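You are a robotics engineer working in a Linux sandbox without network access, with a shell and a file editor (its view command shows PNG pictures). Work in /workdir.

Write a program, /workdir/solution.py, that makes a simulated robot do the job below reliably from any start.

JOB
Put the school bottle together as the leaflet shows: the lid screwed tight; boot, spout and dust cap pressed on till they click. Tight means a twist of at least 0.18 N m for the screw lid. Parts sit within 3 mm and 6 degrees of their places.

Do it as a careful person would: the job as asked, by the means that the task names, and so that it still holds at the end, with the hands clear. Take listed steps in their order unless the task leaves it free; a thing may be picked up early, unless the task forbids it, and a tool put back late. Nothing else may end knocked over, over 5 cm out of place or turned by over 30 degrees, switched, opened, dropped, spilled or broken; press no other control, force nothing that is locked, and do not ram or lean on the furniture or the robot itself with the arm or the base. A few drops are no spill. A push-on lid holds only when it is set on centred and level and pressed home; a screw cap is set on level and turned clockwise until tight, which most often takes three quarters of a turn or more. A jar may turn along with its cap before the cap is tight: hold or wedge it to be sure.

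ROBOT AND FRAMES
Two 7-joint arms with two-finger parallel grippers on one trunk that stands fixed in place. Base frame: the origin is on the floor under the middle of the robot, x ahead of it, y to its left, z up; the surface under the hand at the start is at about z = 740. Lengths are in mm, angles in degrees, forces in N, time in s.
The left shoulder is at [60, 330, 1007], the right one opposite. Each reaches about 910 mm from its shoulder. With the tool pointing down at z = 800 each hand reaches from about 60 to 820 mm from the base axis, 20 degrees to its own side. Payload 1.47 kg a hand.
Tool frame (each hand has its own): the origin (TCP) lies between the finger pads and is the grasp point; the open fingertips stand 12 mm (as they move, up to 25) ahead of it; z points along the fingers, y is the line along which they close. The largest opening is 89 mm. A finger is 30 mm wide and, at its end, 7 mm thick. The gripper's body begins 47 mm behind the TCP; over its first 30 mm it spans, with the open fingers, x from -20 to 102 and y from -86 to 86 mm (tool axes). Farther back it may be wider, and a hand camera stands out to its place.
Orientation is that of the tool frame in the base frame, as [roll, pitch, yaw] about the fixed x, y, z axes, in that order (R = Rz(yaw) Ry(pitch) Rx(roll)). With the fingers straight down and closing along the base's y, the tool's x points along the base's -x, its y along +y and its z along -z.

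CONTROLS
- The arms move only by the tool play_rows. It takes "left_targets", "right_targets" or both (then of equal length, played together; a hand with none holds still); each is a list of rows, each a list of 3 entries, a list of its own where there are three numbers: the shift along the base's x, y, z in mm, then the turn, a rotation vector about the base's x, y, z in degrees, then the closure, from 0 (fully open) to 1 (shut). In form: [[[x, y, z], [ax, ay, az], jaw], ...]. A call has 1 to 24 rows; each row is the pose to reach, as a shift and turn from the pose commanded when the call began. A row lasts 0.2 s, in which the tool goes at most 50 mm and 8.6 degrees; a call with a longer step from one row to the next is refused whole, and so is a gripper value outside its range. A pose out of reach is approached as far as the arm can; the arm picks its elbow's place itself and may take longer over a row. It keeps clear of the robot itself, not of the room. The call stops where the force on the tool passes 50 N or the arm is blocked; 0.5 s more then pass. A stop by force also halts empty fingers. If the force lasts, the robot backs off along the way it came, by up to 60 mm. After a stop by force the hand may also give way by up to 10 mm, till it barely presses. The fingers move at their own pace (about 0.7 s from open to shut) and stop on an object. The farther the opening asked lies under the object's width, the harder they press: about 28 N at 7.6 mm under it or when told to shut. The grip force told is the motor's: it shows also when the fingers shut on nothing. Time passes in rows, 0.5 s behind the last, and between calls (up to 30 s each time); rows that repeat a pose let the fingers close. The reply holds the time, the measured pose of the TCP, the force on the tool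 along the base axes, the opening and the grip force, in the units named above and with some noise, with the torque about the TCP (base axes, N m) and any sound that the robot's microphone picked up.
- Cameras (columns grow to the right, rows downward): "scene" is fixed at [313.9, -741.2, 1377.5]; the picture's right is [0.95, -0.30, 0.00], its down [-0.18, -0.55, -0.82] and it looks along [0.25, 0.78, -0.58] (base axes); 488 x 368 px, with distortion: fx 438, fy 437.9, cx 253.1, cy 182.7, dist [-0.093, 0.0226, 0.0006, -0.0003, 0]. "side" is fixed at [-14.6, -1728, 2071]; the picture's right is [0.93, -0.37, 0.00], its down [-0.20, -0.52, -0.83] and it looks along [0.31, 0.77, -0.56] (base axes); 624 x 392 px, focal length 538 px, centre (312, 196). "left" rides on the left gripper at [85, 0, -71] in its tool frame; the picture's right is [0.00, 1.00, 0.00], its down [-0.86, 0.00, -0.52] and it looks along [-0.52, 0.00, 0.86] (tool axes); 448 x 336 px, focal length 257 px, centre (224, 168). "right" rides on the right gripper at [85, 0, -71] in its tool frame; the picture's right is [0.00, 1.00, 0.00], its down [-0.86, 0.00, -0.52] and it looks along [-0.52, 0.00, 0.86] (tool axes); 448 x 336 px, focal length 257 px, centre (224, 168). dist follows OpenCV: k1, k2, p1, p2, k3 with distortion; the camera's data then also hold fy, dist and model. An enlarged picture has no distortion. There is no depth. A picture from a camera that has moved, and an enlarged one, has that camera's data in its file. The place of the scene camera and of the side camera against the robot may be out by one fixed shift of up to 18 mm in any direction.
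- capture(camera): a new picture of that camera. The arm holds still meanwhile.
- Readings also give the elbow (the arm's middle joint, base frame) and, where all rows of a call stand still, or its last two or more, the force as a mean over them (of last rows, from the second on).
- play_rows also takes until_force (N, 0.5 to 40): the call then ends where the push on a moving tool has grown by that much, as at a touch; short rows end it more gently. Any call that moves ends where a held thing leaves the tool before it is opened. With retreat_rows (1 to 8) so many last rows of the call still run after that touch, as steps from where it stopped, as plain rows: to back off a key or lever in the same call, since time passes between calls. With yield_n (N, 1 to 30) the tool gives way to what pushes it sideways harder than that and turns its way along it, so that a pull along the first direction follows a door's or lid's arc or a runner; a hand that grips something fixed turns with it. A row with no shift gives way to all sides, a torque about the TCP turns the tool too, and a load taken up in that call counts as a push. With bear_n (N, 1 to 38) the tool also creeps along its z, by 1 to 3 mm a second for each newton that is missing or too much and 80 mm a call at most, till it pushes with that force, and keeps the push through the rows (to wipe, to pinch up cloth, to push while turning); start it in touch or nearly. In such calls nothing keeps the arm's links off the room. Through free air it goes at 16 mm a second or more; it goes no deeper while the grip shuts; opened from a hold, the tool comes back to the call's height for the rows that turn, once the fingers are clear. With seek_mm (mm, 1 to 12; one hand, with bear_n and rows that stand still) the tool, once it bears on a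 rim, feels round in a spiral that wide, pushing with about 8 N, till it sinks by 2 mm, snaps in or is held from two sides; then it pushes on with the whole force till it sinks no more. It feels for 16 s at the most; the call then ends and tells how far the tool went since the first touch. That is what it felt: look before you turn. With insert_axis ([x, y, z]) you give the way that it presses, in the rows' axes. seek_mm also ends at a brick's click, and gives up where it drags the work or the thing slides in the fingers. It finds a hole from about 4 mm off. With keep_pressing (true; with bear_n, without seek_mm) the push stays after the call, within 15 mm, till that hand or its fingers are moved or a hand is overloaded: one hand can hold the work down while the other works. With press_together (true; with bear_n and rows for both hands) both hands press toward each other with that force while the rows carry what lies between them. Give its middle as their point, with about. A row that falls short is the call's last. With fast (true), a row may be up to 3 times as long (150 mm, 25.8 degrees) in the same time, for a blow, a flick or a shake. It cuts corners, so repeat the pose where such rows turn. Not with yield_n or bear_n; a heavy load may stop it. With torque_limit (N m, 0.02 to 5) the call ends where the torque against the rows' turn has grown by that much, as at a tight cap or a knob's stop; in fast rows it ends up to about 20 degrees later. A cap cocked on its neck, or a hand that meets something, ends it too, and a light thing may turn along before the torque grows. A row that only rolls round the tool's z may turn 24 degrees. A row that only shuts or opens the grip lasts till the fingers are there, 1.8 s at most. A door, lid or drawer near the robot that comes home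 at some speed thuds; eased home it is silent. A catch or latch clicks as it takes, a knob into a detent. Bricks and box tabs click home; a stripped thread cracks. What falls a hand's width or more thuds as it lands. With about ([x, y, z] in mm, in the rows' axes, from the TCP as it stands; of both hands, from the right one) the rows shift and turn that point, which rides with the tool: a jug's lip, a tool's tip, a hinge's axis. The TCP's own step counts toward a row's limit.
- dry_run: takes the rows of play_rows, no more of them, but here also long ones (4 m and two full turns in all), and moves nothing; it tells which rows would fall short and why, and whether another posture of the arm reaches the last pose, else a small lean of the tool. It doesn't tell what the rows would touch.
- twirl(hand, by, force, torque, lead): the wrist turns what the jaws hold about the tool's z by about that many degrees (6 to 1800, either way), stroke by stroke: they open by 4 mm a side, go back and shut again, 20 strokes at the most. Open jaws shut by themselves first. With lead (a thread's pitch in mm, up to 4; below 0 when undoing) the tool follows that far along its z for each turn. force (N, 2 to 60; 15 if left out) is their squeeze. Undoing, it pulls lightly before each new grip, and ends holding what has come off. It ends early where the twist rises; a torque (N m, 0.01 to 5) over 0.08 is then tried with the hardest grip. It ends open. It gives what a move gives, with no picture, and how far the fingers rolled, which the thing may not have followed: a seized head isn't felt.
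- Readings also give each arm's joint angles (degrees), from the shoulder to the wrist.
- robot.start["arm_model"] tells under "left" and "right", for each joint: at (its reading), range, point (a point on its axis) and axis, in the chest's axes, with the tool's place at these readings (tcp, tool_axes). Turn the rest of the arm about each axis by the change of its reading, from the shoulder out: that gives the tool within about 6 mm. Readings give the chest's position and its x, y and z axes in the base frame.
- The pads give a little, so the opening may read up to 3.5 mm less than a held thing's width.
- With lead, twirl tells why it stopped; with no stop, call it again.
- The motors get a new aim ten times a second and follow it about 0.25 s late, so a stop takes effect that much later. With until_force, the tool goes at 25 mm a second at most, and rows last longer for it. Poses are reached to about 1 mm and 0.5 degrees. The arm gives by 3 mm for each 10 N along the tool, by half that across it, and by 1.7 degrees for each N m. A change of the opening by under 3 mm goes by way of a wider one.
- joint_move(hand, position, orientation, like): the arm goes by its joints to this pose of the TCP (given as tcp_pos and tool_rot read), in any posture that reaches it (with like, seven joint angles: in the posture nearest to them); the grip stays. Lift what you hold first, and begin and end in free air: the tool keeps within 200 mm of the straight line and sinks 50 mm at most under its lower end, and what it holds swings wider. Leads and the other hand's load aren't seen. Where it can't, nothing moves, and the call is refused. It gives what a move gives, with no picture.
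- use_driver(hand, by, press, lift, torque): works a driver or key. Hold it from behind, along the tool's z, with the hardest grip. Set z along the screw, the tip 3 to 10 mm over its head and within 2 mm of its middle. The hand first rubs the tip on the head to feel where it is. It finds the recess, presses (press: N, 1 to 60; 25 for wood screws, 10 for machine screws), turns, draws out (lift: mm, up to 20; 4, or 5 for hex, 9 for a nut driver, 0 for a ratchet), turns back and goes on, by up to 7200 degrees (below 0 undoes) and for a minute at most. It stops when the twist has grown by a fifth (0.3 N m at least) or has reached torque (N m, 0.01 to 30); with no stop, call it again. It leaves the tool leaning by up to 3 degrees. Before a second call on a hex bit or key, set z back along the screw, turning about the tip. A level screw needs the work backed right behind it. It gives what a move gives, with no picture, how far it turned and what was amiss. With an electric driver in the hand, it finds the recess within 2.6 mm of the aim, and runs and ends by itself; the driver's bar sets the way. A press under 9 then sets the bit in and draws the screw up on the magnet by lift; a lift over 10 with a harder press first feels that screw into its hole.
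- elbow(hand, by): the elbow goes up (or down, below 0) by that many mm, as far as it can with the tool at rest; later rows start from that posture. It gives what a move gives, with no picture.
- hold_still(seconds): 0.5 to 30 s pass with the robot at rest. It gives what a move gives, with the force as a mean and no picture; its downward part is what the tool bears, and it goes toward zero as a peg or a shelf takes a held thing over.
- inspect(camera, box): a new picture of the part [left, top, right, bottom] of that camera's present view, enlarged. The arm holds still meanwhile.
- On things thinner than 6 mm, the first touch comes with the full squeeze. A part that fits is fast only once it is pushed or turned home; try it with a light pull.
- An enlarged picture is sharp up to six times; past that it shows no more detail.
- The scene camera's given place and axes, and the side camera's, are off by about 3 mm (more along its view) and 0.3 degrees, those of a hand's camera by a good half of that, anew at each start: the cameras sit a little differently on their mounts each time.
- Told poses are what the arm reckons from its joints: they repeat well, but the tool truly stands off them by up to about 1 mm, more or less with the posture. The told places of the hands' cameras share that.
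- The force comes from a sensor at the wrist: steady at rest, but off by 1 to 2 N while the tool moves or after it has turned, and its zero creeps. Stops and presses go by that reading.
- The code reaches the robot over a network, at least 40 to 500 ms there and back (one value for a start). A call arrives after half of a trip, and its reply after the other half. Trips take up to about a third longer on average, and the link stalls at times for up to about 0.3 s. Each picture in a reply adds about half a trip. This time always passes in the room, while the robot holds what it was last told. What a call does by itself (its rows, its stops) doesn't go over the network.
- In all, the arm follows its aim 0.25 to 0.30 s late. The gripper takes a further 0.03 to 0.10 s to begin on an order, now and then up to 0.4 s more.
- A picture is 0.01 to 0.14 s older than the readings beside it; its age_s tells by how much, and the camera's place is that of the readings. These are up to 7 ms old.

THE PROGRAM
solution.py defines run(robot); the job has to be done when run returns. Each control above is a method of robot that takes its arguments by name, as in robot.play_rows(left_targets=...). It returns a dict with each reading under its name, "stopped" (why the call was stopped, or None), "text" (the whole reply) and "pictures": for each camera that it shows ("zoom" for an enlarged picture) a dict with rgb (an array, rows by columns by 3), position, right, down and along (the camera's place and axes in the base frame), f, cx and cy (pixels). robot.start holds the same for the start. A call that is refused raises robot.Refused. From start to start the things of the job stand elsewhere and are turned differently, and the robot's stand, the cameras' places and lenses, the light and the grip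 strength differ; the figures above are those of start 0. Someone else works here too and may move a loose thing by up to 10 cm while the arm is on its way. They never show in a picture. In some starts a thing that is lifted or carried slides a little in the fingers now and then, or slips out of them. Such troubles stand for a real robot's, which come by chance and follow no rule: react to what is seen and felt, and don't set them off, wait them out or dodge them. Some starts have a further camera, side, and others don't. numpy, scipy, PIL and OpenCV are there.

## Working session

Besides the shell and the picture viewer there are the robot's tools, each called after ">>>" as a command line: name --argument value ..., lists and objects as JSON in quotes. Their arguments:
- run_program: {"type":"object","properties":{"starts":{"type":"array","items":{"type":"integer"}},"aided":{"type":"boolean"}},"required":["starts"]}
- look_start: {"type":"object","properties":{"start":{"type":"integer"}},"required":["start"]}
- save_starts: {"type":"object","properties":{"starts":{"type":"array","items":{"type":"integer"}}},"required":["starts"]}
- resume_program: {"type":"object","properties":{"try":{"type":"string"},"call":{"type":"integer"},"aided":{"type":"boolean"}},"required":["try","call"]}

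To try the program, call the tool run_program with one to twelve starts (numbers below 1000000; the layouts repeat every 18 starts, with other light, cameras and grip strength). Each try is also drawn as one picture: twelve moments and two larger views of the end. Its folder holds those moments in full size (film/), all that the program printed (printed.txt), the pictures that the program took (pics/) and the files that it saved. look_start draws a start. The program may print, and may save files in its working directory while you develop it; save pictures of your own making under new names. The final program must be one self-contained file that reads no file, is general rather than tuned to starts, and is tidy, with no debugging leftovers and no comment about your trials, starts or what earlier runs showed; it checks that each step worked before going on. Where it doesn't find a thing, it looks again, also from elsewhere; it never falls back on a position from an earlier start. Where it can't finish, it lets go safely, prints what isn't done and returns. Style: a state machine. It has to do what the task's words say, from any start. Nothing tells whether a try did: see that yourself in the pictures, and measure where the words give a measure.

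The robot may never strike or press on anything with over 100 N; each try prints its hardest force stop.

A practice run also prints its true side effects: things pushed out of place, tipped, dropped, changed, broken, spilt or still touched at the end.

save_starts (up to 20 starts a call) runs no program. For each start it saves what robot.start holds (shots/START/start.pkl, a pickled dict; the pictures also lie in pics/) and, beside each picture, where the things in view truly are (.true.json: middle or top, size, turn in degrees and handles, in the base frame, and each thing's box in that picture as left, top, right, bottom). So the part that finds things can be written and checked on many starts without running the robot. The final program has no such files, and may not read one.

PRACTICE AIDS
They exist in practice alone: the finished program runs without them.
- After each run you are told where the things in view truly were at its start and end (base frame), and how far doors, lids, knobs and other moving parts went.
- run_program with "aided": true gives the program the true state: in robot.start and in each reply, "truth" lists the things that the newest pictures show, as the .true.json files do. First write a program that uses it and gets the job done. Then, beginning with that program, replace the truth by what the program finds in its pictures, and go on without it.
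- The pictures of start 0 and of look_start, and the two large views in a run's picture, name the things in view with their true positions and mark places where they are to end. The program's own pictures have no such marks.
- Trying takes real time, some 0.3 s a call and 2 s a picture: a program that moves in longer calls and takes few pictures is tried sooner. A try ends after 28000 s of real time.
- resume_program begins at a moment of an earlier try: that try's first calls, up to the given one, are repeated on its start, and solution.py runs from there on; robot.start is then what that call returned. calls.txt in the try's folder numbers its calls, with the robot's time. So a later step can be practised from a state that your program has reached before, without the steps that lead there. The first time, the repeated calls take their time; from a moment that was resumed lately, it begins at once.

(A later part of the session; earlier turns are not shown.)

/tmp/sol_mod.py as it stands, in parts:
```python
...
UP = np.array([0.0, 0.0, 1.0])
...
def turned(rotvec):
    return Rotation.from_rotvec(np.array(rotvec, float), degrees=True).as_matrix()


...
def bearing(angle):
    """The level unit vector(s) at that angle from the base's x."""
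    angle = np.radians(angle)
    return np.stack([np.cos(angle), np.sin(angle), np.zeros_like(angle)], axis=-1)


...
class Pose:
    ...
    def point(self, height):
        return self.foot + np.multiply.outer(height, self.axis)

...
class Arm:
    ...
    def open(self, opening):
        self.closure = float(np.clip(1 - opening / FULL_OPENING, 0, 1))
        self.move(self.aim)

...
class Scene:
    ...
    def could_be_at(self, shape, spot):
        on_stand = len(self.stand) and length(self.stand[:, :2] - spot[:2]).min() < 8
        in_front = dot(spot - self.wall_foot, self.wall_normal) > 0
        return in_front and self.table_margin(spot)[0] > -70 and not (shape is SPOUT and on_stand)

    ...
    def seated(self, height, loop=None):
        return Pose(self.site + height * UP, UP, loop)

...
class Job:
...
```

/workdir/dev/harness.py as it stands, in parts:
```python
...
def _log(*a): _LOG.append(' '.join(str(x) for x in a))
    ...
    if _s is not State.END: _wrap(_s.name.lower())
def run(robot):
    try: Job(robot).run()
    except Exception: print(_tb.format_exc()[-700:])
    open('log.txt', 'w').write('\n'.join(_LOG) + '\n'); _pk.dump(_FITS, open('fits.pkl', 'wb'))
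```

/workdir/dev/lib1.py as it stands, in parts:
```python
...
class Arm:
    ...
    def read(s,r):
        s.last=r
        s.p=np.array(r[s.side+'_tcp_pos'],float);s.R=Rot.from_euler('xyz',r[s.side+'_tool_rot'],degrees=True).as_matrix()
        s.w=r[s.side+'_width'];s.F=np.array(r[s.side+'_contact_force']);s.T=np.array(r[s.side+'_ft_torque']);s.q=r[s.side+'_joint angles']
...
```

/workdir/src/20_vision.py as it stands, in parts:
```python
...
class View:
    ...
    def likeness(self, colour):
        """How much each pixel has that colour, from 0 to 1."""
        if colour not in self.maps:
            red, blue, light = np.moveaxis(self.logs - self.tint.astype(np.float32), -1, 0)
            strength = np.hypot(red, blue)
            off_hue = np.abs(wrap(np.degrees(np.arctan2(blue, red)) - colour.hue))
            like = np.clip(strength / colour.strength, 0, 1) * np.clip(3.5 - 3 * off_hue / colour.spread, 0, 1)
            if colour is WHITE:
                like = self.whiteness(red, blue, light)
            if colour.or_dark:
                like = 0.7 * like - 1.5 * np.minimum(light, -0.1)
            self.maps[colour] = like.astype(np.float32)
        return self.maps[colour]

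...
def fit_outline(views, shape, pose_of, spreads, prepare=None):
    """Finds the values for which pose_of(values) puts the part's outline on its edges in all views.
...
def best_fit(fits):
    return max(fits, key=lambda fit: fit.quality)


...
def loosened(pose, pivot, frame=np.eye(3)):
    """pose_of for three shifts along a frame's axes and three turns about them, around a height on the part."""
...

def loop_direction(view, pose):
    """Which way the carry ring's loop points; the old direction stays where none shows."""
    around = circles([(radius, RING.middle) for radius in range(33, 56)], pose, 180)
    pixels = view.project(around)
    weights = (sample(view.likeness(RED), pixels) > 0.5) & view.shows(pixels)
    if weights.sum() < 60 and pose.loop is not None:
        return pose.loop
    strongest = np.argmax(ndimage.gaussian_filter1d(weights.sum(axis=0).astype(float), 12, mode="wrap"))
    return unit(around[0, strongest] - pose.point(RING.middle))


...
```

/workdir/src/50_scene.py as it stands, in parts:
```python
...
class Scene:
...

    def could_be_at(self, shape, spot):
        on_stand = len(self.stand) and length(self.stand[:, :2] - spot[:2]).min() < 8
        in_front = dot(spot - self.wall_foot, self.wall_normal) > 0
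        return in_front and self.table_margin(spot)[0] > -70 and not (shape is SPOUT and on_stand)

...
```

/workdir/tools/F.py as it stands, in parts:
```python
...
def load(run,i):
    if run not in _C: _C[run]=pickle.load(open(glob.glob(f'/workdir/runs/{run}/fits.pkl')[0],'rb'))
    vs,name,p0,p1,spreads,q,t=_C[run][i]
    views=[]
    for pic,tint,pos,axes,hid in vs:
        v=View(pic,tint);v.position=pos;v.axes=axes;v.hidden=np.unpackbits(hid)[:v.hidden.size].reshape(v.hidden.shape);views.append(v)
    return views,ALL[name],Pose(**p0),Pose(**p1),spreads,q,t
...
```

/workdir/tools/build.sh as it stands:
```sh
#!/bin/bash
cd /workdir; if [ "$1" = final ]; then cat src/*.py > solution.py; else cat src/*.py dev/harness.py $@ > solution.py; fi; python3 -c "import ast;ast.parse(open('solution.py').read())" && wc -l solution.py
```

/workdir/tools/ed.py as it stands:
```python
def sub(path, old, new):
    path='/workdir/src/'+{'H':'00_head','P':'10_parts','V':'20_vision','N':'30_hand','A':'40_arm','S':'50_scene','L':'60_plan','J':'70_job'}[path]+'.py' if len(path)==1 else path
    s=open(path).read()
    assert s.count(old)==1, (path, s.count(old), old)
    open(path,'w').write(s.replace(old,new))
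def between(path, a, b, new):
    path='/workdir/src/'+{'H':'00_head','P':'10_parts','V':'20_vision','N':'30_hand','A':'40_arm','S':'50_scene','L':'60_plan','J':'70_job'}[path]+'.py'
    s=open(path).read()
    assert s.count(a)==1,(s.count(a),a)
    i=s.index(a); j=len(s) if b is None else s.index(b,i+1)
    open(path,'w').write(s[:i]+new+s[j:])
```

View /workdir/view/a.png

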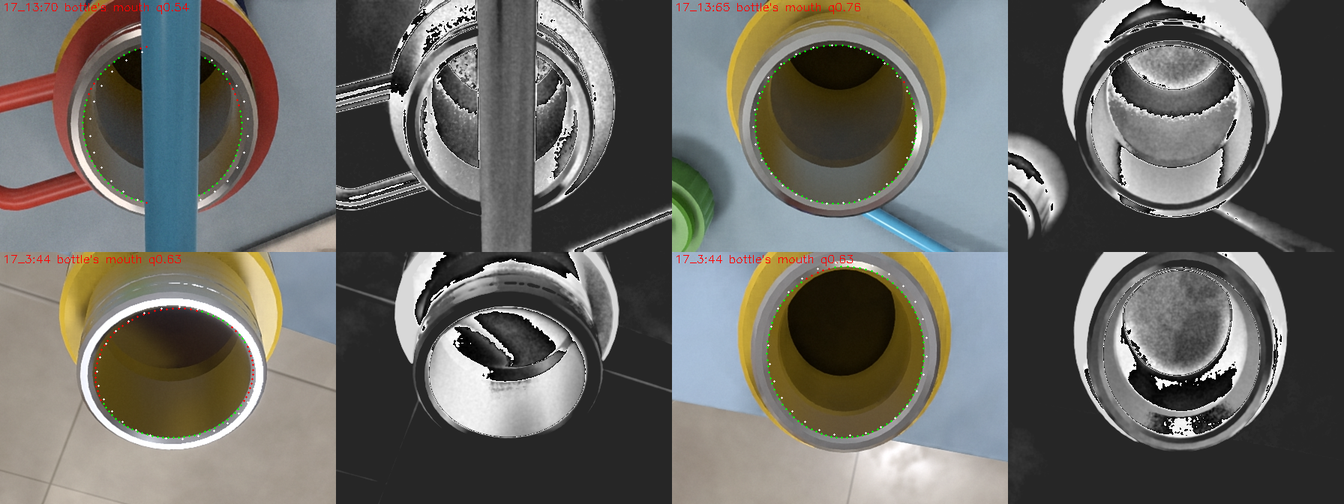

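```bash
cd /workdir/tools && python3 - <<'EOF'
from ed import *
sub('V','''def loop_direction(''','''def fit_askew(views, shape, seated):
    """Fits a part that has caught somewhere above its place, perhaps tilted."""
    leans = np.vstack([np.zeros(3), 18 * bearing(np.arange(0, 360, 90))])
    starts = [Pose(seated.point(shape.middle + rise) - shape.middle * axis, axis)
              for rise in (6, 16) for axis in turned(leans) @ UP]
    return best_fit(fit_outline(views, shape, loosened(pose, shape.middle), (6, 6, 6, 15, 15, 0.01)) for pose in starts)


def loop_direction(''')
sub('V','''        """How much each pixel has that colour, from 0 to 1."""''','''        """How much each pixel has that colour: 0 for not at all, 1 for fully."""''')
sub('S','def could_be_at(self, shape, spot):','def could_be_at(self, shape, spot, beyond_edge):')
sub('S','> -70 and','> -beyond_edge and')
EOF
cd ..; tools/build.sh
```

```text
1579 solution.py
```

>>> run_program --starts '[0,1,2,3,12,13]' --aided true

```text
start 0: the program ran to its end; ended at 413 s after 361 calls; force stops 0; side effects: none; picture: runs/018_start0/film.png
truly, at the start (base frame, mm): bottle boot middle [509.0, -117.0, 753.0], turned 25.0 degrees; carry ring middle [499.0, -258.0, 762.0], turned -168.0 degrees; drinking straw middle [706.0, -287.0, 753.0], turned 151.0 degrees; sealing ring middle [586.0, -240.0, 760.0], turned 102.0 degrees; school bottle middle [470.0, 7.0, 813.0], turned 119.0 degrees; screw lid middle [651.0, -23.0, 761.0], turned 154.0 degrees; drinking spout middle [733.0, 138.0, 755.0], turned 54.0 degrees; dust cap middle [593.0, 103.0, 764.0], turned -29.0 degrees; drying stand middle [582.0, -241.0, 770.0], turned -78.0 degrees; plait tassel middle [773.0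, 322.0, 754.0], turned -90.0 degrees
truly, at the end (base frame, mm): bottle boot middle [509.0, -117.0, 753.0], turned 25.0 degrees; carry ring middle [496.0, -116.0, 871.0], turned 176.0 degrees; drinking straw middle [491.0, 20.0, 753.0], turned -151.0 degrees; sealing ring middle [586.0, -240.0, 760.0], turned 102.0 degrees; school bottle middle [509.0, -117.0, 818.0], turned 99.0 degrees; screw lid middle [651.0, -23.0, 761.0], turned 154.0 degrees; drinking spout middle [733.0, 138.0, 755.0], turned 54.0 degrees; dust cap middle [593.0, 103.0, 764.0], turned -29.0 degrees
SET_ON: the straw stops 5 mm above its place
FIND_STACK: the parts that are put together are not seen standing
FIND_STACK: the parts that are put together are not seen standing
FIND_STACK: the parts that are put together are not seen standing
FIND_STACK: the parts that are put together are not seen standing
FIND_STACK: the parts that are put together are not seen standing
FIND_STACK: the parts that are put together are not seen standing
FIND_STACK: the parts that are put together are not seen standing
FIND_STACK: the parts that are put together are not seen standing
FIND_STACK: the parts that are put together are not seen standing
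FIND_STACK: the parts that are put together are not seen standing
FIND_STACK: the parts that are put together are not seen standing
FIND_STACK: the parts that are put together are not seen standing
FIND_STACK: the parts that are put together are not seen standing
FIND_STACK: the parts that are put together are not seen standing
FIND_STACK: the parts that are put together are not seen standing
FIND_STACK: the parts that are put together are not seen standing
FIND_STACK: the parts that are put together are not seen standing
FIND_STACK: the parts that are put together are not seen standing
FIND_STACK: the parts that are put together are not seen standing
Not done: straw, sealing ring, lid, spout, dust cap.

start 1: the program ran to its end; ended at 403 s after 390 calls; force stops 0; side effects: sb seal is still touched; picture: runs/018_start1/film.png
truly, at the start (base frame, mm): bottle boot middle [642.0, 37.0, 753.0], turned 27.0 degrees; carry ring middle [538.0, -63.0, 762.0], turned 164.0 degrees; drinking straw middle [414.0, -16.0, 753.0], turned 170.0 degrees; sealing ring middle [624.0, -87.0, 760.0], turned 74.0 degrees; school bottle middle [607.0, 143.0, 813.0], turned 6.0 degrees; screw lid middle [499.0, 142.0, 761.0], turned -14.0 degrees; drinking spout middle [385.0, 245.0, 755.0], turned 141.0 degrees; dust cap middle [545.0, 258.0, 764.0], turned -87.0 degrees; drying stand middle [619.0, -86.0, 770.0], turned -106.0 degrees
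truly, at the end (base frame, mm): bottle boot middle [451.0, -132.0, 753.0], turned -33.0 degrees; carry ring middle [438.0, -130.0, 871.0], turned 174.0 degrees; drinking straw middle [451.0, -132.0, 837.0], turned 38.0 degrees; sealing ring middle [299.0, -471.0, 1064.0], turned 10.0 degrees; school bottle middle [451.0, -132.0, 818.0], turned -20.0 degrees; screw lid middle [499.0, 142.0, 761.0], turned -14.0 degrees; drinking spout middle [385.0, 245.0, 755.0], turned 141.0 degrees; dust cap middle [545.0, 258.0, 764.0], turned -87.0 degrees; heat knob middle [538.0, -660.0, 749.0], turned -40.0 degrees
SET_ON: the sealing ring stops 4 mm above its place
SET_ON: the sealing ring stops 4 mm above its place
SET_ON: the sealing ring stops 4 mm above its place
PUT_DOWN: no hand finds room or reach to put the sealing ring down
PUT_DOWN: no hand finds room or reach to put the sealing ring down
PUT_DOWN: no hand finds room or reach to put the sealing ring down
PUT_DOWN: no hand finds room or reach to put the sealing ring down
PUT_DOWN: no hand finds room or reach to put the sealing ring down
PUT_DOWN: no hand finds room or reach to put the sealing ring down
PUT_DOWN: no hand finds room or reach to put the sealing ring down
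PUT_DOWN: no hand finds room or reach to put the sealing ring down
PUT_DOWN: no hand finds room or reach to put the sealing ring down
PUT_DOWN: no hand finds room or reach to put the sealing ring down
PUT_DOWN: no hand finds room or reach to put the sealing ring down
PUT_DOWN: no hand finds room or reach to put the sealing ring down
PUT_DOWN: no hand finds room or reach to put the sealing ring down
PUT_DOWN: no hand finds room or reach to put the sealing ring down
PUT_DOWN: no hand finds room or reach to put the sealing ring down
PUT_DOWN: no hand finds room or reach to put the sealing ring down
PUT_DOWN: no hand finds room or reach to put the sealing ring down
GIVE_UP: no hand finds room or reach to put the sealing ring down
Not done: sealing ring, lid, spout, dust cap.

start 2: the program ran to its end; ended at 488 s after 335 calls; force stops 0; side effects: none; picture: runs/018_start2/film.png
truly, at the start (base frame, mm): bottle boot middle [490.0, 66.0, 753.0], turned -67.0 degrees; carry ring middle [400.0, -262.0, 762.0], turned 169.0 degrees; drinking straw middle [706.0, 0.0, 753.0], turned 22.0 degrees; sealing ring middle [487.0, -280.0, 760.0], turned 79.0 degrees; school bottle middle [444.0, -108.0, 813.0], turned 134.0 degrees; screw lid middle [600.0, 28.0, 761.0], turned 132.0 degrees; drinking spout middle [743.0, 108.0, 755.0], turned 179.0 degrees; dust cap middle [612.0, -113.0, 764.0], turned -155.0 degrees; drying stand middle [483.0, -279.0, 770.0], turned -101.0 degrees; plait tassel middle [723.0, 272.0, 754.0], turned -90.0 degrees; moon ornament middle [716.0, 350.0, 750.0], turned -90.0 degrees
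truly, at the end (base frame, mm): bottle boot middle [494.0, 67.0, 753.0], turned -64.0 degrees; carry ring middle [480.0, 68.0, 871.0], turned 179.0 degrees; drinking straw middle [494.0, 67.0, 837.0], turned -155.0 degrees; sealing ring middle [495.0, 67.0, 896.0], turned 118.0 degrees; school bottle middle [494.0, 67.0, 818.0], turned 145.0 degrees; screw lid middle [494.0, 67.0, 897.0], turned -45.0 degrees; drinking spout middle [494.0, 67.0, 924.0], turned 170.0 degrees; dust cap middle [612.0, -113.0, 764.0], turned -155.0 degrees; plait tassel middle [723.0, 272.0, 754.0], turned -90.0 degrees; moon ornament middle [716.0, 350.0, 750.0], turned -90.0 degrees; drying stand middle [483.0, -278.0, 770.0], turned -101.0 degrees; jewellery tray middle [763.0, 305.0, 745.0], turned -90.0 degrees; large head jewel middle [803.0, 265.0, 750.0], turned -90.0 degrees
The lid bears 0.32 N m.
Traceback (most recent call last):
  File "solution.py", line 1577, in run
    try: Job(robot).run()
         ~~~~~~~~~~~~~~^^
  File "solution.py", line 1130, in run
    state = getattr(self, state.name.lower())()
  File "solution.py", line 1571, in f
    try: return f0(self)
                ~~^^^^^^
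  File "solution.py", line 1346, in check
    fit = best_fit([fit, fit_askew(views, shape, expected, scene.stack_top)])
                         ~~~~~~~~~^^^^^^^^^^^^^^^^^^^^^^^^^^^^^^^^^^^^^^^^^
TypeError: fit_askew() takes 3 positional arguments but 4 were given

start 3: the program ran to its end; ended at 702 s after 538 calls; force stops 0; side effects: none; picture: runs/018_start3/film.png
truly, at the start (base frame, mm): bottle boot middle [488.0, 103.0, 753.0], turned -91.0 degrees; carry ring middle [489.0, -260.0, 762.0], turned -180.0 degrees; drinking straw middle [481.0, -351.0, 753.0], turned -81.0 degrees; sealing ring middle [578.0, -260.0, 760.0], turned 90.0 degrees; school bottle middle [606.0, -63.0, 813.0], turned 45.0 degrees; screw lid middle [585.0, 34.0, 761.0], turned 174.0 degrees; drinking spout middle [470.0, -110.0, 755.0], turned 7.0 degrees; dust cap middle [555.0, -148.0, 764.0], turned 178.0 degrees; drying stand middle [573.0, -260.0, 770.0], turned -90.0 degrees
truly, at the end (base frame, mm): bottle boot middle [492.0, 101.0, 753.0], turned -91.0 degrees; carry ring middle [478.0, 102.0, 871.0], turned 179.0 degrees; drinking straw middle [492.0, 101.0, 837.0], turned 147.0 degrees; sealing ring middle [492.0, 101.0, 896.0], turned 140.0 degrees; school bottle middle [492.0, 101.0, 818.0], turned 54.0 degrees; screw lid middle [492.0, 101.0, 897.0], turned 1.0 degrees; drinking spout middle [446.0, -37.0, 755.0], turned 6.0 degrees; dust cap middle [555.0, -148.0, 764.0], turned 178.0 degrees
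The lid bears 0.37 N m.
APPROACH: the spout is not seen where it was
APPROACH: the spout is not seen where it was
APPROACH: the spout is not seen where it was
APPROACH: the spout is not seen where it was
APPROACH: the spout is not seen where it was
APPROACH: the spout is not seen where it was
APPROACH: the spout is not seen where it was
APPROACH: the spout is not seen where it was
APPROACH: the spout is not seen where it was
GRASP: the spout is not seen where it was
Not done: spout, dust cap.

start 12: the program ran to its end; ended at 438 s after 314 calls; force stops 0; side effects: none; picture: runs/018_start12/film.png
truly, at the start (base frame, mm): bottle boot middle [550.0, 201.0, 753.0], turned 167.0 degrees; carry ring middle [426.0, -136.0, 762.0], turned -158.0 degrees; drinking straw middle [724.0, 42.0, 753.0], turned 0.0 degrees; sealing ring middle [509.0, -102.0, 760.0], turned 112.0 degrees; school bottle middle [557.0, 30.0, 813.0], turned -100.0 degrees; screw lid middle [423.0, 178.0, 761.0], turned -180.0 degrees; drinking spout middle [461.0, 94.0, 755.0], turned 29.0 degrees; dust cap middle [684.0, 184.0, 764.0], turned 104.0 degrees; drying stand middle [504.0, -104.0, 770.0], turned -68.0 degrees
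truly, at the end (base frame, mm): bottle boot middle [550.0, 201.0, 753.0], turned 167.0 degrees; carry ring middle [426.0, -136.0, 762.0], turned -158.0 degrees; drinking straw middle [724.0, 42.0, 753.0], turned 0.0 degrees; sealing ring middle [509.0, -102.0, 760.0], turned 112.0 degrees; school bottle middle [557.0, 30.0, 813.0], turned -100.0 degrees; screw lid middle [423.0, 178.0, 761.0], turned -180.0 degrees; drinking spout middle [461.0, 94.0, 755.0], turned 29.0 degrees; dust cap middle [684.0, 184.0, 764.0], turned 104.0 degrees
APPROACH: the boot is not seen where it was
APPROACH: the boot is not seen where it was
APPROACH: the boot is not seen where it was
APPROACH: the boot is not seen where it was
APPROACH: the boot is not seen where it was
APPROACH: the boot is not seen where it was
APPROACH: the boot is not seen where it was
APPROACH: the boot is not seen where it was
APPROACH: the boot is not seen where it was
APPROACH: the boot is not seen where it was
Not done: boot, bottle, carry ring, straw, sealing ring, lid, spout, dust cap.

start 13: the program ran to its end; ended at 298 s after 262 calls; force stops 0; side effects: none; picture: runs/018_start13/film.png
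truly, at the start (base frame, mm): bottle boot middle [623.0, -68.0, 753.0], turned 98.0 degrees; carry ring middle [476.0, -222.0, 762.0], turned -166.0 degrees; drinking straw middle [385.0, -111.0, 753.0], turned -51.0 degrees; sealing ring middle [563.0, -200.0, 760.0], turned 104.0 degrees; school bottle middle [582.0, 47.0, 813.0], turned 84.0 degrees; screw lid middle [441.0, 39.0, 761.0], turned -161.0 degrees; drinking spout middle [362.0, 138.0, 755.0], turned 121.0 degrees; dust cap middle [337.0, 28.0, 764.0], turned 110.0 degrees; plait tassel middle [673.0, 322.0, 754.0], turned -90.0 degrees; moon ornament middle [666.0, 400.0, 750.0], turned -90.0 degrees; jewellery tray middle [713.0, 355.0, 745.0], turned -90.0 degrees; large head jewel middle [753.0, 315.0, 750.0], turned -90.0 degrees; drying stand middle [558.0, -202.0, 770.0], turned -76.0 degrees; medium medallion middle [758.0, 400.0, 750.0], turned -90.0 degrees; bottle leaflet middle [847.0, -31.0, 873.0], turned -86.0 degrees
truly, at the end (base frame, mm): bottle boot middle [511.0, -70.0, 753.0], turned 167.0 degrees; carry ring middle [496.0, -72.0, 871.0], turned -175.0 degrees; drinking straw middle [511.0, -71.0, 837.0], turned -60.0 degrees; sealing ring middle [511.0, -71.0, 896.0], turned 114.0 degrees; school bottle middle [511.0, -70.0, 818.0], turned 74.0 degrees; screw lid middle [441.0, 39.0, 761.0], turned -161.0 degrees; drinking spout middle [362.0, 138.0, 755.0], turned 121.0 degrees; dust cap middle [337.0, 28.0, 764.0], turned 110.0 degrees; drying stand middle [558.0, -202.0, 770.0], turned -76.0 degrees; bottle leaflet middle [847.0, -31.0, 873.0], turned -86.0 degrees
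Traceback (most recent call last):
  File "solution.py", line 1577, in run
    try: Job(robot).run()
         ~~~~~~~~~~~~~~^^
  File "solution.py", line 1130, in run
    state = getattr(self, state.name.lower())()
  File "solution.py", line 1571, in f
    try: return f0(self)
                ~~^^^^^^
  File "solution.py", line 1346, in check
    fit = best_fit([fit, fit_askew(views, shape, expected, scene.stack_top)])
                         ~~~~~~~~~^^^^^^^^^^^^^^^^^^^^^^^^^^^^^^^^^^^^^^^^^
TypeError: fit_askew() takes 3 positional arguments but 4 were given
```

```bash
cd /workdir && python3 - <<'EOF'
s=open('dev/harness.py').read()
s=s[:s.index('def run(robot):')]+'''_print = print; _OUT = []
def print(*a): _OUT.append(' '.join(str(x) for x in a)); _log('PRINT', *a)
def _finish():
    import collections
    _print('; '.join(f"{k[:90]}{' x%d' % n if n > 1 else ''}" for k, n in collections.Counter(_OUT).items()))
    open('log.txt', 'w').write('\\n'.join(_LOG) + '\\n'); _pk.dump(_FITS, open('fits.pkl', 'wb'))
def run(robot):
    try: Job(robot).run()
    except Exception: _log(_tb.format_exc()); _print(_tb.format_exc()[-250:])
    _finish()
'''
s=s.replace("        try: return f0(self)\n        except Setback as e: _log('SETBACK', e); raise\n","        return f0(self)\n")
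open('dev/harness.py','w').write(s)
EOF
cat > tools/ev.sh <<'EOF'
#!/bin/bash
# ev.sh run_start pattern before [after] [nth]: log lines around the nth match
d=/workdir/runs/$(printf %03d ${1%_*})_start${1#*_}; n=$(grep -n -- "$2" $d/log.txt | sed -n "${5:-1}p" | cut -d: -f1); [ -z "$n" ] && n=$(wc -l < $d/log.txt)
echo "== $1"; sed -n "$((n>$3?n-$3:1)),$((n+${4:-0}))p" $d/log.txt | sed 's/^ *//; s/, / /g; s/play_//; s/  */ /g; s/ Tz [-0-9.]* q \[[-0-9 ]*\]//; s/ t[0-9.]* / /; s/ g [0-9.]* / /' | cut -c1-190
EOF
chmod +x tools/ev.sh; tools/ev.sh 18_0 PRINT 5 14; tools/ev.sh 18_1 PRINT 16; tools/ev.sh 18_2 XXX 28; tools/ev.sh 18_3 'PRINT APPR' 1 0 2;  tools/ev.sh 18_3 'PRINT GRASP' 1; tools/ev.sh 18_12 PRINT 1; tools/ev.sh 18_13 XXX 0
```

```text
== 18_0
#357 r 1 [449.7 89.3 779.0] [179.8 -4.6 -59.6] w 11.5 F [-0.1 -0.2 -0.3]
#358 r 1 [449.8 89.4 779.3] [179.8 -4.6 -59.6] w 28.3 F [0.0 0.2 -0.1]
#359 r 5 [446.6 94.8 849.3] [179.8 -4.6 -59.6] w 28.3 F [0.2 0.0 -0.3]
FINISH straw right #359 t407.7
#360 r 3 [446.5 93.8 936.2] [179.9 -4.5 -59.6] w 28.3 F [-0.4 0.0 -0.4]
#361 r 16 [300.3 -470.8 1080.0] [179.8 0.0 -130.7] w 28.3 F [0.0 0.1 -0.2]
== 18_1
fit104 #384 carry ring q0.78 n100 at [ 451. -130.7 870.8] tilt 0.0 d [ 1.3 -4. -0. -0. -0. -0. ] err [-0.9 0.8 -0.2] true tilt 0
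PUT_DOWN sealing ring right #384 t396.0
SETBACK no hand finds room or reach to put the sealing ring down
RECOVER sealing ring right #384 t396.0
#385 r 1 [463.5 -199.5 1021.2] [180.0 -0.1 -80.4] w 36.4 F [-0.4 -0.6 0.0]
fit105 #386 sealing ring q0.78 n59 at [ 462.8 -198.3 1002.8] tilt 2.3 d [-0. 0.3 0.2 -0. -0.3 -0. ] err [-1.2 2.7 -3.2] true tilt 2
FIND_STACK sealing ring right #386 t397.8
#387 r 1 [462.6 -200.0 1022.6] [-180.0 -0.1 -79.8] w 36.4 F [-0.3 -0.7 0.0]
fit106 #389 carry ring q0.75 n100 at [ 451.1 -130.8 870.8] tilt 0.0 d [ 1. -3.9 -0. -0. 0. 0. ] err [-0.8 0.7 -0.2] true tilt 0
PUT_DOWN sealing ring right #389 t398.9
SETBACK no hand finds room or reach to put the sealing ring down
GIVE_UP sealing ring right #389 t398.9
PUT_DOWN sealing ring right #389 t398.9
SETBACK no hand finds room or reach to put the sealing ring down
SETBACK no hand finds room or reach to put the sealing ring down
FINISH sealing ring right #389 t398.9
#390 r 9 [299.7 -470.1 1079.4] [179.8 0.2 -125.3] w 36.4 F [-0.4 -1.5 0.0]
== 18_2
#309 l 12 [741.2 109.8 774.1] [-179.7 -8.0 -50.2] w 44.8 F [0.1 -0.1 -0.1]
fit69 #310 spout q0.92 n143 at [742.4 108. 755.5] tilt 0.0 d [-0.2 -0.2 -0. 0. 0. 0. ] err [-0.6 -0. 0.5] true tilt 0
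#311 l 1 [741.9 109.9 770.0] [-179.6 -8.0 -50.2] w 44.8 F [0.2 -0.1 -0.3]
#312 l 1 [740.8 109.3 769.6] [-179.7 -8.0 -50.2] w 44.8 F [0.0 0.2 0.1]
#313 l 1 [740.9 109.3 769.4] [-179.9 -8.2 -50.2] w 28.0 F [0.1 0.2 -0.4]
#314 l 5 [740.9 109.5 795.2] [-179.9 -8.2 -50.2] w 28.0 F [0.2 -0.2 -0.1]
CARRY spout left #314 t464.6
#315 l 18 [469.3 112.1 970.1] [-179.9 -8.2 -60.0] w 28.0 F [-0.2 0.3 -0.2]
fit70 #316 lid q0.99 n172 at [493.6 67.5 897.9] tilt 0.0 d [-1.7 0.8 -0.1 -0. -0. -0. ] err [-0.4 0.5 0.9] true tilt 0
SET_ON spout left #316 t469.0
#317 l 4 [493.0 68.8 969.9] [-179.8 -8.2 -60.0] w 28.0 F [-0.1 0.1 -0.1]
fit71 #318 spout q0.00 n71 at [494. 67.1 956. ] tilt 0.2 d [0. 0. 0. 0. 0. 0.] err [0. 0.1 0. ] true tilt 0
#319 l 1 [492.6 69.1 954.4] [-179.8 -8.3 -60.0] w 28.0 F [-0.1 0.1 -0.2]
#320 l 1 [492.2 69.2 951.9] [-179.9 -8.2 -60.0] w 28.0 F [0.1 0.2 0.2]
#321 l 1 [492.2 69.2 950.0] [-179.9 -8.2 -60.0] w 28.0 F [0.2 -0.2 -0.5]
#322 l 1 [492.7 69.2 947.7] [-179.8 -8.2 -60.0] w 28.0 F [0.1 0.0 -0.3]
#323 l 1 [492.7 69.3 945.7] [-179.8 -8.2 -60.0] w 28.0 F [-0.2 -0.2 -0.1]
#324 l 1 [492.7 69.1 943.6] [-179.8 -8.2 -60.0] w 28.0 F [0.0 -0.2 -0.2]
#325 l 1 [492.9 69.2 941.9] [179.4 -8.2 -59.9] w 28.0 F [0.2 0.0 -0.1]
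#326 l 1 [492.5 69.4 939.5] [-179.8 -8.2 -60.0] w 28.0 F [0.1 -0.1 -0.2]
#327 l 1 [492.6 69.3 939.0] [-179.8 -8.2 -60.0] w 28.0 F [0.4 0.4 0.9]
#328 l 1 [492.7 69.1 938.0] [-179.9 -8.3 -60.0] w 28.0 F [0.1 -0.2 2.5] !! heard: snap
#329 l 1 [492.7 69.2 938.0] [-179.9 -8.2 -60.0] w 28.0 F [0.3 -0.4 0.5]
#330 l 1 [492.6 69.2 937.9] [-179.9 -8.2 -60.0] w 45.2 F [0.4 0.1 0.1]
#331 l 5 [487.5 77.6 1008.4] [-179.7 -8.4 -60.0] w 45.2 F [0.3 0.3 -0.4]
CHECK spout left #331 t484.6
#332 l 2 [494.2 67.2 995.4] [-179.7 -0.2 -70.3] w 45.2 F [0.0 -0.1 -0.3]
#334 l 2 [458.0 127.1 994.7] [-179.6 -0.2 -60.1] w 45.2 F [-0.2 -0.2 0.1]
fit72 #335 spout q0.70 n303 at [493.4 67.4 924.7] tilt 0.7 d [-0.2 -0.1 0.4 0.7 0.3 0. ] err [-0.6 0.4 0.7] true tilt 0
== 18_3
FINISH spout right #537 t699.6
#538 r 8 [300.1 -469.4 1080.3] [179.7 0.0 -127.2] w 88.3 F [-0.4 0.2 -0.5]
== 18_3
FINISH spout right #537 t699.6
#538 r 8 [300.1 -469.4 1080.3] [179.7 0.0 -127.2] w 88.3 F [-0.4 0.2 -0.5]
== 18_12
FINISH boot right #313 t435.1
#314 r 8 [298.8 -469.4 1079.7] [-179.8 0.1 -125.9] w 88.8 F [-0.3 0.5 -0.3]
== 18_13
fit63 #262 sealing ring q0.67 n230 at [511.3 -71.4 897. ] tilt 3.4 d [ 0.9 -0.1 0.9 2.6 -2.1 -0. ] err [ 0.3 -0.4 1. ] true tilt 0
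```

```bash
cd /workdir && tools/ev.sh 18_0 SETBACK 6 12; grep -B30 -m1 SETBACK runs/018_start0/log.txt | grep fit | cut -c1-170;  tools/ev.sh 18_1 SETBACK 19; grep -B1 SETBACK runs/018_start3/log.txt | grep fit | sed -n '1,3p;$p' | cut -c1-170;  tools/ev.sh 18_12 SETBACK 1
```

```text
== 18_0
#182 r 1 [509.2 -131.7 923.3] [177.8 83.2 -92.1] w 11.5 F [0.0 -0.7 -0.4]
#183 r 1 [509.1 -131.7 922.0] [-177.4 83.5 -87.8] w 11.5 F [0.1 -0.3 -0.4]
#184 r 1 [509.8 -132.1 919.5] [-177.3 83.5 -87.6] w 11.5 F [-0.4 -0.8 -0.5]
#185 r 1 [508.9 -131.6 918.5] [177.5 83.2 -92.4] w 11.5 F [0.0 -0.8 -0.5]
#186 r 1 [508.9 -132.0 918.1] [178.4 83.3 -91.4] w 11.5 F [0.2 -0.1 2.3]
#187 r 1 [509.6 -131.9 918.1] [178.2 83.3 -91.6] w 11.5 F [-1.0 -1.2 7.0]
SETBACK the straw stops 5 mm above its place
RECOVER straw right #187 t244.3
#188 r 4 [509.3 -131.9 1059.6] [-178.6 82.9 -88.6] w 11.5 F [-0.1 -0.5 -0.8]
fit54 #189 straw q0.95 n148 at [ 509.4 -116.2 978.8] tilt 0.6 d [ 3.6 -0.1 1.6 -0. 0.2 0.2] err [0.4 0.8 0.8] true tilt 1
FIND_STACK straw right #189 t245.9
#190 r 1 [509.1 -131.9 1069.9] [-178.2 83.0 -88.2] w 11.5 F [-0.1 -0.3 -0.3]
#191 r 13 [569.8 -151.4 1069.0] [-179.7 0.3 -30.2] w 11.5 F [-0.2 -0.1 -0.1]
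#192 r 2 [569.2 -151.6 1000.3] [-179.7 0.2 -30.2] w 11.5 F [-0.6 0.3 0.3]
#194 r 3 [470.4 -102.9 1020.1] [-179.9 0.2 -20.2] w 11.5 F [-0.4 0.3 0.0]
#196 r 4 [604.5 -172.2 1060.5] [-179.9 0.3 -30.1] w 11.5 F [0.1 0.1 0.2]
SETBACK the parts that are put together are not seen standing
RECOVER straw right #197 t256.7
#198 r 1 [604.3 -170.8 1061.0] [-179.9 0.3 -30.0] w 11.5 F [-0.1 -0.3 0.1]
  fit52 #159 bottle's mouth q0.94 n69 at [ 509.2 -116.5  890.2] tilt 0.0 d [-0.8 -0.1 -0.1 -0.   0.  -0. ] err [ 0.2  0.5 -0.3] true tilt 0
  fit53 #161 straw q0.90 n140 at [ 508.  -115.   987.4] tilt 0.8 d [-0.  -0.   1.  -0.  -0.4  0.2] err [-0.   1.   0.4] true tilt 0
== 18_1
fit63 #234 straw's flange q0.74 n124 at [ 449.7 -130.4 901.2] tilt 0.0 d [-1.3 0.1 0.1 0. 0. 0. ] err [-1.3 0.6 -0.3] true tilt 0
SET_ON sealing ring right #234 t290.0
#235 r 4 [449.2 -130.1 957.8] [-180.0 0.2 -70.2] w 36.4 F [0.1 0.1 0.1]
fit64 #236 sealing ring q0.76 n58 at [ 448.6 -128.9 939.6] tilt 2.3 d [-1.4 0.2 -4.1 -0. -2.1 -0. ] err [-1.4 2.1 -2.4] true tilt 2
#237 r 1 [449.7 -130.6 938.5] [-179.7 -1.9 -70.2] w 36.4 F [0.0 -0.3 -0.2]
#238 r 1 [450.5 -131.5 936.4] [179.9 -1.9 -69.8] w 36.4 F [-0.2 -0.2 -0.2]
#239 r 1 [450.0 -130.3 934.1] [179.9 -1.9 -69.8] w 36.4 F [0.0 -0.3 -0.1]
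#240 r 1 [450.2 -130.9 932.1] [179.9 -2.4 -70.2] w 36.4 F [0.1 -0.2 -0.1]
#241 r 1 [450.5 -131.1 930.2] [179.9 -2.4 -70.3] w 36.4 F [-0.1 -0.1 0.2]
#242 r 1 [448.8 -130.5 926.5] [-179.7 -1.8 -69.8] w 36.4 F [0.4 0.0 -0.1]
#243 r 1 [449.9 -131.4 924.6] [179.9 -1.9 -70.2] w 36.4 F [0.1 -0.1 0.1]
#244 r 1 [449.9 -130.7 923.6] [-179.9 -2.1 -70.0] w 36.4 F [0.1 -0.2 -0.1]
#245 r 1 [449.8 -130.3 922.7] [-179.9 -2.1 -70.0] w 36.4 F [0.3 0.0 0.2]
#246 r 1 [450.6 -131.3 920.7] [180.0 -2.1 -70.0] w 36.4 F [0.0 0.3 -0.1]
#247 r 1 [450.2 -130.8 919.7] [-179.9 -2.1 -70.0] w 36.4 F [0.1 -0.1 0.2]
#248 r 1 [450.2 -130.8 918.7] [-179.9 -2.1 -70.0] w 36.4 F [0.0 0.4 1.9]
#249 r 1 [449.9 -130.9 918.6] [-179.8 -2.1 -70.0] w 36.4 F [0.4 0.4 3.8]
#250 r 1 [450.5 -130.5 918.4] [-179.8 -2.1 -70.0] w 36.4 F [-0.6 -0.4 5.9]
#251 r 1 [450.7 -130.5 918.3] [-179.8 -2.2 -70.0] w 36.4 F [-0.9 -0.5 9.1]
SETBACK the sealing ring stops 4 mm above its place
  fit68 #313 spout q0.45 n147 at [ 469.8 -122.3  751.4] tilt 84.0 d [-2.2 -9.8 -2.6 -1.9  0.3  8.3] err [ -0.2 -12.3  -3.6] true tilt 0
  fit77 #336 spout q0.11 n138 at [ 469.1 -115.9  753.2] tilt 85.4 d [-2.9 -3.2 -0.6 -0.8  0.1  4.9] err [-0.9 -5.9 -1.8] true tilt 0
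  fit85 #358 spout q0.14 n139 at [ 469.2 -115.7  752.9] tilt 85.3 d [-3.  -2.9 -1.  -0.7  0.1  3.9] err [-0.8 -5.7 -2.1] true tilt 0
  fit143 #513 spout q0.00 n145 at [ 469.5 -109.5  755.5] tilt 0.0 d [0. 0. 0. 0. 0. 0.] err [ 23.5 -72.5   0.5] true tilt 0
== 18_12
fit40 #65 boot q0.38 n175 at [548.9 202.1 752.9] tilt 0.0 d [-1.8 1.5 0. -0. 0. 0. ] err [-1.1 1.1 -0.1] true tilt 0
SETBACK the boot is not seen where it was
```

```bash
cd /workdir && grep 'spout q' runs/018_start3/log.txt | head -6 | cut -c1-100; python3 tools/F.py 18_0:53 18_1:64 18_2:71 18_3:68 18_12:40 18_13:63 18_2:72 18_3:$(grep 'spout q' runs/018_start3/log.txt | sed -n '4,6p' | sed 's/ *fit\([0-9]*\).*/\1/' | paste -sd,); ls runs/018_start0/pics | sed -n '45,60p' | paste -sd' '
```

```text
  fit8 #10 spout q0.95 n152 at [ 468.5 -113.9  755.6] tilt 0.0 d [ 0.2  2.3  0.  -0.   0.  -0. ] err
  fit9 #10 spout q0.96 n156 at [ 468.4 -115.6  753.9] tilt 86.2 d [ 0.2  2.  -0.3 -3.8  0.6  3. ] er
  fit10 #10 spout q0.68 n138 at [ 468.5 -114.1  750.7] tilt 117.5 d [ 0.5  3.3 -0.6 -0.5 -0.3  2.5] 
  fit29 #50 spout q0.94 n158 at [ 472.1 -110.9  755.6] tilt 0.0 d [ 0.2  1.2  0.  -0.  -0.   0. ] er
  fit30 #50 spout q0.97 n160 at [ 472.  -112.5  754. ] tilt 86.0 d [ 0.2  0.9 -0.2 -4.   0.2 -6.1] e
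  fit31 #50 spout q0.63 n135 at [ 472.1 -111.2  750.9] tilt 117.6 d [ 0.5  2.1 -0.4 -0.3  0.6 -4.3] 
052_zoom.json 052_zoom.png 054_zoom.json 054_zoom.png 060_left.json 060_left.png 061_zoom.json 061_zoom.png 062_zoom.json 062_zoom.png 063_zoom.json 063_zoom.png 064_zoom.json 064_zoom.png 066_zoom.json 066_zoom.png
```

View /workdir/view/a.png

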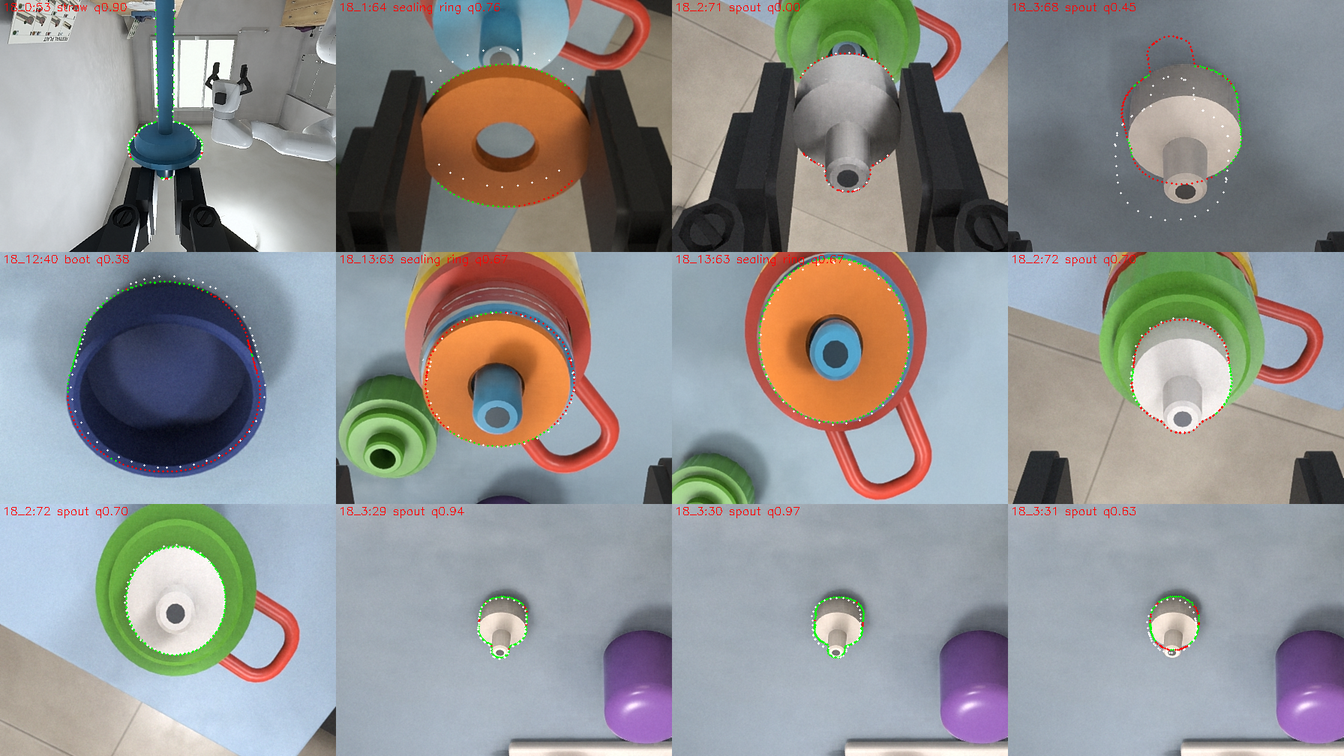

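```bash
cd /workdir/tools && cat > t7.py <<'EOF'
from F import *
for run,i,pts in (('018_start12',40,[(300,60),(340,130),(220,290),(220,60),(220,150),(220,260),(110,150),(360,100)]),('018_start2',71,[(230,100),(200,170),(260,150),(232,200),(232,238),(130,150),(230,280),(230,30),(330,130)])):
    v=load(run,i)[0][0]
    for x,y in pts:
        r,b,l=(v.logs-v.tint)[y-2:y+3,x-2:x+3].mean((0,1));print(run,(x,y),v.rgb[y,x],'r %.2f b %.2f l %.2f  str %.2f hue %.0f'%(r,b,l,np.hypot(r,b),np.degrees(np.arctan2(b,r))))
    print(v.tint)
EOF
python3 t7.py; nproc
```

```text
018_start12 (300, 60) [107. 118. 131.] r -0.00 b 0.03 l -0.39  str 0.03 hue 94
018_start12 (340, 130) [ 79.  89. 112.] r -0.01 b 0.15 l -0.67  str 0.15 hue 95
018_start12 (220, 290) [ 46.  58. 102.] r -0.08 b 0.43 l -1.00  str 0.43 hue 101
018_start12 (220, 60) [33. 40. 67.] r -0.03 b 0.42 l -1.43  str 0.42 hue 95
018_start12 (220, 150) [ 58.  68. 107.] r -0.01 b 0.34 l -0.89  str 0.34 hue 92
018_start12 (220, 260) [18. 19. 37.] r -0.03 b 0.42 l -1.93  str 0.42 hue 94
018_start12 (110, 150) [ 46.  58. 104.] r -0.07 b 0.44 l -0.97  str 0.45 hue 99
018_start12 (360, 100) [116. 134. 148.] r -0.01 b 0.02 l -0.25  str 0.02 hue 123
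[-0.11  0.08  5.23]
018_start2 (230, 100) [190. 192. 194.] r 0.10 b -0.10 l 0.15  str 0.15 hue -45
018_start2 (200, 170) [130. 126. 126.] r 0.12 b -0.11 l -0.26  str 0.17 hue -42
018_start2 (260, 150) [167. 165. 164.] r 0.12 b -0.11 l -0.01  str 0.16 hue -42
018_start2 (232, 200) [168. 163. 163.] r 0.12 b -0.12 l 0.03  str 0.17 hue -44
018_start2 (232, 238) [51. 53. 55.] r 0.10 b -0.07 l -1.02  str 0.12 hue -36
018_start2 (130, 150) [39. 42. 43.] r 0.07 b -0.07 l -1.18  str 0.10 hue -45
018_start2 (230, 280) [183. 171. 159.] r 0.16 b -0.18 l 0.04  str 0.24 hue -47
018_start2 (230, 30) [ 66. 118.  37.] r -0.43 b -1.11 l -0.33  str 1.19 hue -111
018_start2 (330, 130) [41. 45. 48.] r 0.08 b -0.06 l -1.18  str 0.10 hue -40
[-0.11  0.11  5.15]
2
```

```bash
cd /workdir && python3 - <<'EOF'
import json,glob,collections
S=collections.defaultdict(collections.Counter)
for f in glob.glob('shots/*/pics/*.true.json'):
    d=json.load(open(f)); d=d if isinstance(d,list) else d.get('things',d)
    for t in d:
        if 'size' in t and t['name'] in ('bottle boot','school bottle','screw lid','dust cap','sealing ring','carry ring','drinking spout'): S[t['name']][tuple(t['size'])]+=1
for k,v in S.items(): print(k,dict(v))
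EOF
grep -v '^    #' runs/018_start12/log.txt | grep -E 'boot q|n[0-9]{3,4} .*d \[.{50,}\] err' | head -6 | cut -c1-200; grep -hE 'd \[[^]]{50,}\] err' runs/018*/log.txt | cut -c1-200; cd tools; python3 F.py -l 18_12:40
```

```text
bottle boot {(64.0, 64.0, 26.0): 144}
carry ring {(82.0, 54.0, 8.0): 144}
sealing ring {(38.0, 38.0, 4.0): 144}
school bottle {(56.0, 56.0, 146.0): 144}
screw lid {(52.0, 52.0, 41.0): 144}
drinking spout {(28.0, 28.0, 31.0): 144}
dust cap {(50.0, 50.0, 48.0): 144}
  fit0 #7 boot q0.70 n169 at [550.3 200.3 752.9] tilt 0.0 d [-1.1  0.2  0.   0.  -0.   0. ] err [ 0.3 -0.7 -0.1] true tilt 0
  fit1 #7 boot q0.16 n184 at [550.3 209.6 771.4] tilt 92.9 d [ 0.4  4.2 -0.7  2.9 -0.  -0.7] err [ 0.3  8.6 18.4] true tilt 0
  fit19 #31 lid q0.93 n841 at [423.2 177.9 760.6] tilt 0.0 d [ 1.9  1.5  0.  -0.   0.   0.   0.7  0.8  4.2  0.2 -0.  -0. ] err [ 0.2 -0.1 -0.4] true tilt 0
  fit20 #44 dust cap q0.89 n975 at [684.5 184.3 763.8] tilt 179.2 d [ 0.9 -0.6 -0.   0.   0.  -0.   0.1  1.6 -0.7  0.2  0.1 -0.2] err [ 0.5  0.3 -0.2] true tilt 0
  fit21 #49 boot q0.57 n169 at [550.7 200.6 752.9] tilt 0.0 d [-1.1  0.1  0.   0.  -0.   0. ] err [ 0.7 -0.4 -0.1] true tilt 0
  fit22 #49 boot q0.19 n185 at [549.8 206.8 770.7] tilt 89.1 d [ 0.9  1.1 -1.4  0.9  0.1 -1.2] err [-0.2  5.8 17.7] true tilt 0
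  fit19 #31 sealing ring q0.99 n557 at [ 586.8 -239.1  759.7] tilt 0.0 d [-1.7 -0.3  0.  -0.   0.   0.   1.9 -1.7  2.5 -0.1 -0.2  0.2] err [ 0.8  0.9 -0.3] true tilt 0
  fit20 #43 dust cap q0.95 n1087 at [593.6 104.9 763.8] tilt 0.0 d [ 0.1 -2.1  0.  -0.   0.   0.   1.6  0.3  0.9 -0.3 -0.2  0.1] err [ 0.6  1.9 -0.2] true tilt 0
  fit19 #31 sealing ring q0.99 n552 at [622.9 -86.9 759.6] tilt 0.0 d [ 0.3  0.4  0.  -0.   0.   0.   0.5  0.2  0.2  0.  -0.3  0.3] err [-1.1  0.1 -0.4] true tilt 0
  fit20 #43 dust cap q0.79 n985 at [544.4 257.6 758.8] tilt 178.7 d [ 0.8  2.  -0.   0.  -0.   0.   0.   0.1 -3.9  0.1  0.   0. ] err [-0.6 -0.4 -5.2] true tilt 0
  fit19 #31 lid q0.93 n841 at [423.2 177.9 760.6] tilt 0.0 d [ 1.9  1.5  0.  -0.   0.   0.   0.7  0.8  4.2  0.2 -0.  -0. ] err [ 0.2 -0.1 -0.4] true tilt 0
  fit20 #44 dust cap q0.89 n975 at [684.5 184.3 763.8] tilt 179.2 d [ 0.9 -0.6 -0.   0.   0.  -0.   0.1  1.6 -0.7  0.2  0.1 -0.2] err [ 0.5  0.3 -0.2] true tilt 0
  fit19 #32 lid q0.94 n840 at [441.7  39.4 760.5] tilt 0.0 d [ 0.2  2.1  0.  -0.   0.   0.   1.3 -0.8  1.7  0.1 -0.   0.1] err [ 0.7  0.4 -0.5] true tilt 0
  fit20 #46 lid q0.83 n846 at [440.7  40.2 760.5] tilt 0.0 d [-0.8  2.9 -0.  -0.  -0.   0.   1.2 -0.4 -2.1  0.1 -0.4  0.2] err [-0.3  1.2 -0.5] true tilt 0
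  fit19 #30 lid q0.91 n840 at [601.2  27.1 760.5] tilt 0.0 d [-1.7  3.2 -0.   0.   0.   0.   0.6 -0.4 -1.9 -0.1  0.1  0.3] err [ 1.2 -0.9 -0.5] true tilt 0
  fit20 #42 boot q0.99 n837 at [489.7  66.4 752.8] tilt 0.0 d [-3.7  4.   0.   0.   0.   0.  -1.4 -2.6 -2.   0.  -0.3 -0. ] err [-0.3  0.4 -0.2] true tilt 0
  fit19 #31 boot q0.99 n839 at [489.9 101.  752.9] tilt 0.0 d [ 2.4  1.9 -0.  -0.  -0.   0.  -1.8  1.1 -1.2  0.2  0.1 -0.3] err [ 1.9 -2.  -0.1] true tilt 0
  fit20 #42 boot q0.99 n835 at [488.1 102.9 752.9] tilt 0.0 d [ 0.6  3.7  0.  -0.   0.   0.  -0.4 -1.7 -0.8  0.1  0.3 -0.3] err [ 0.1 -0.1 -0.1] true tilt 0
```

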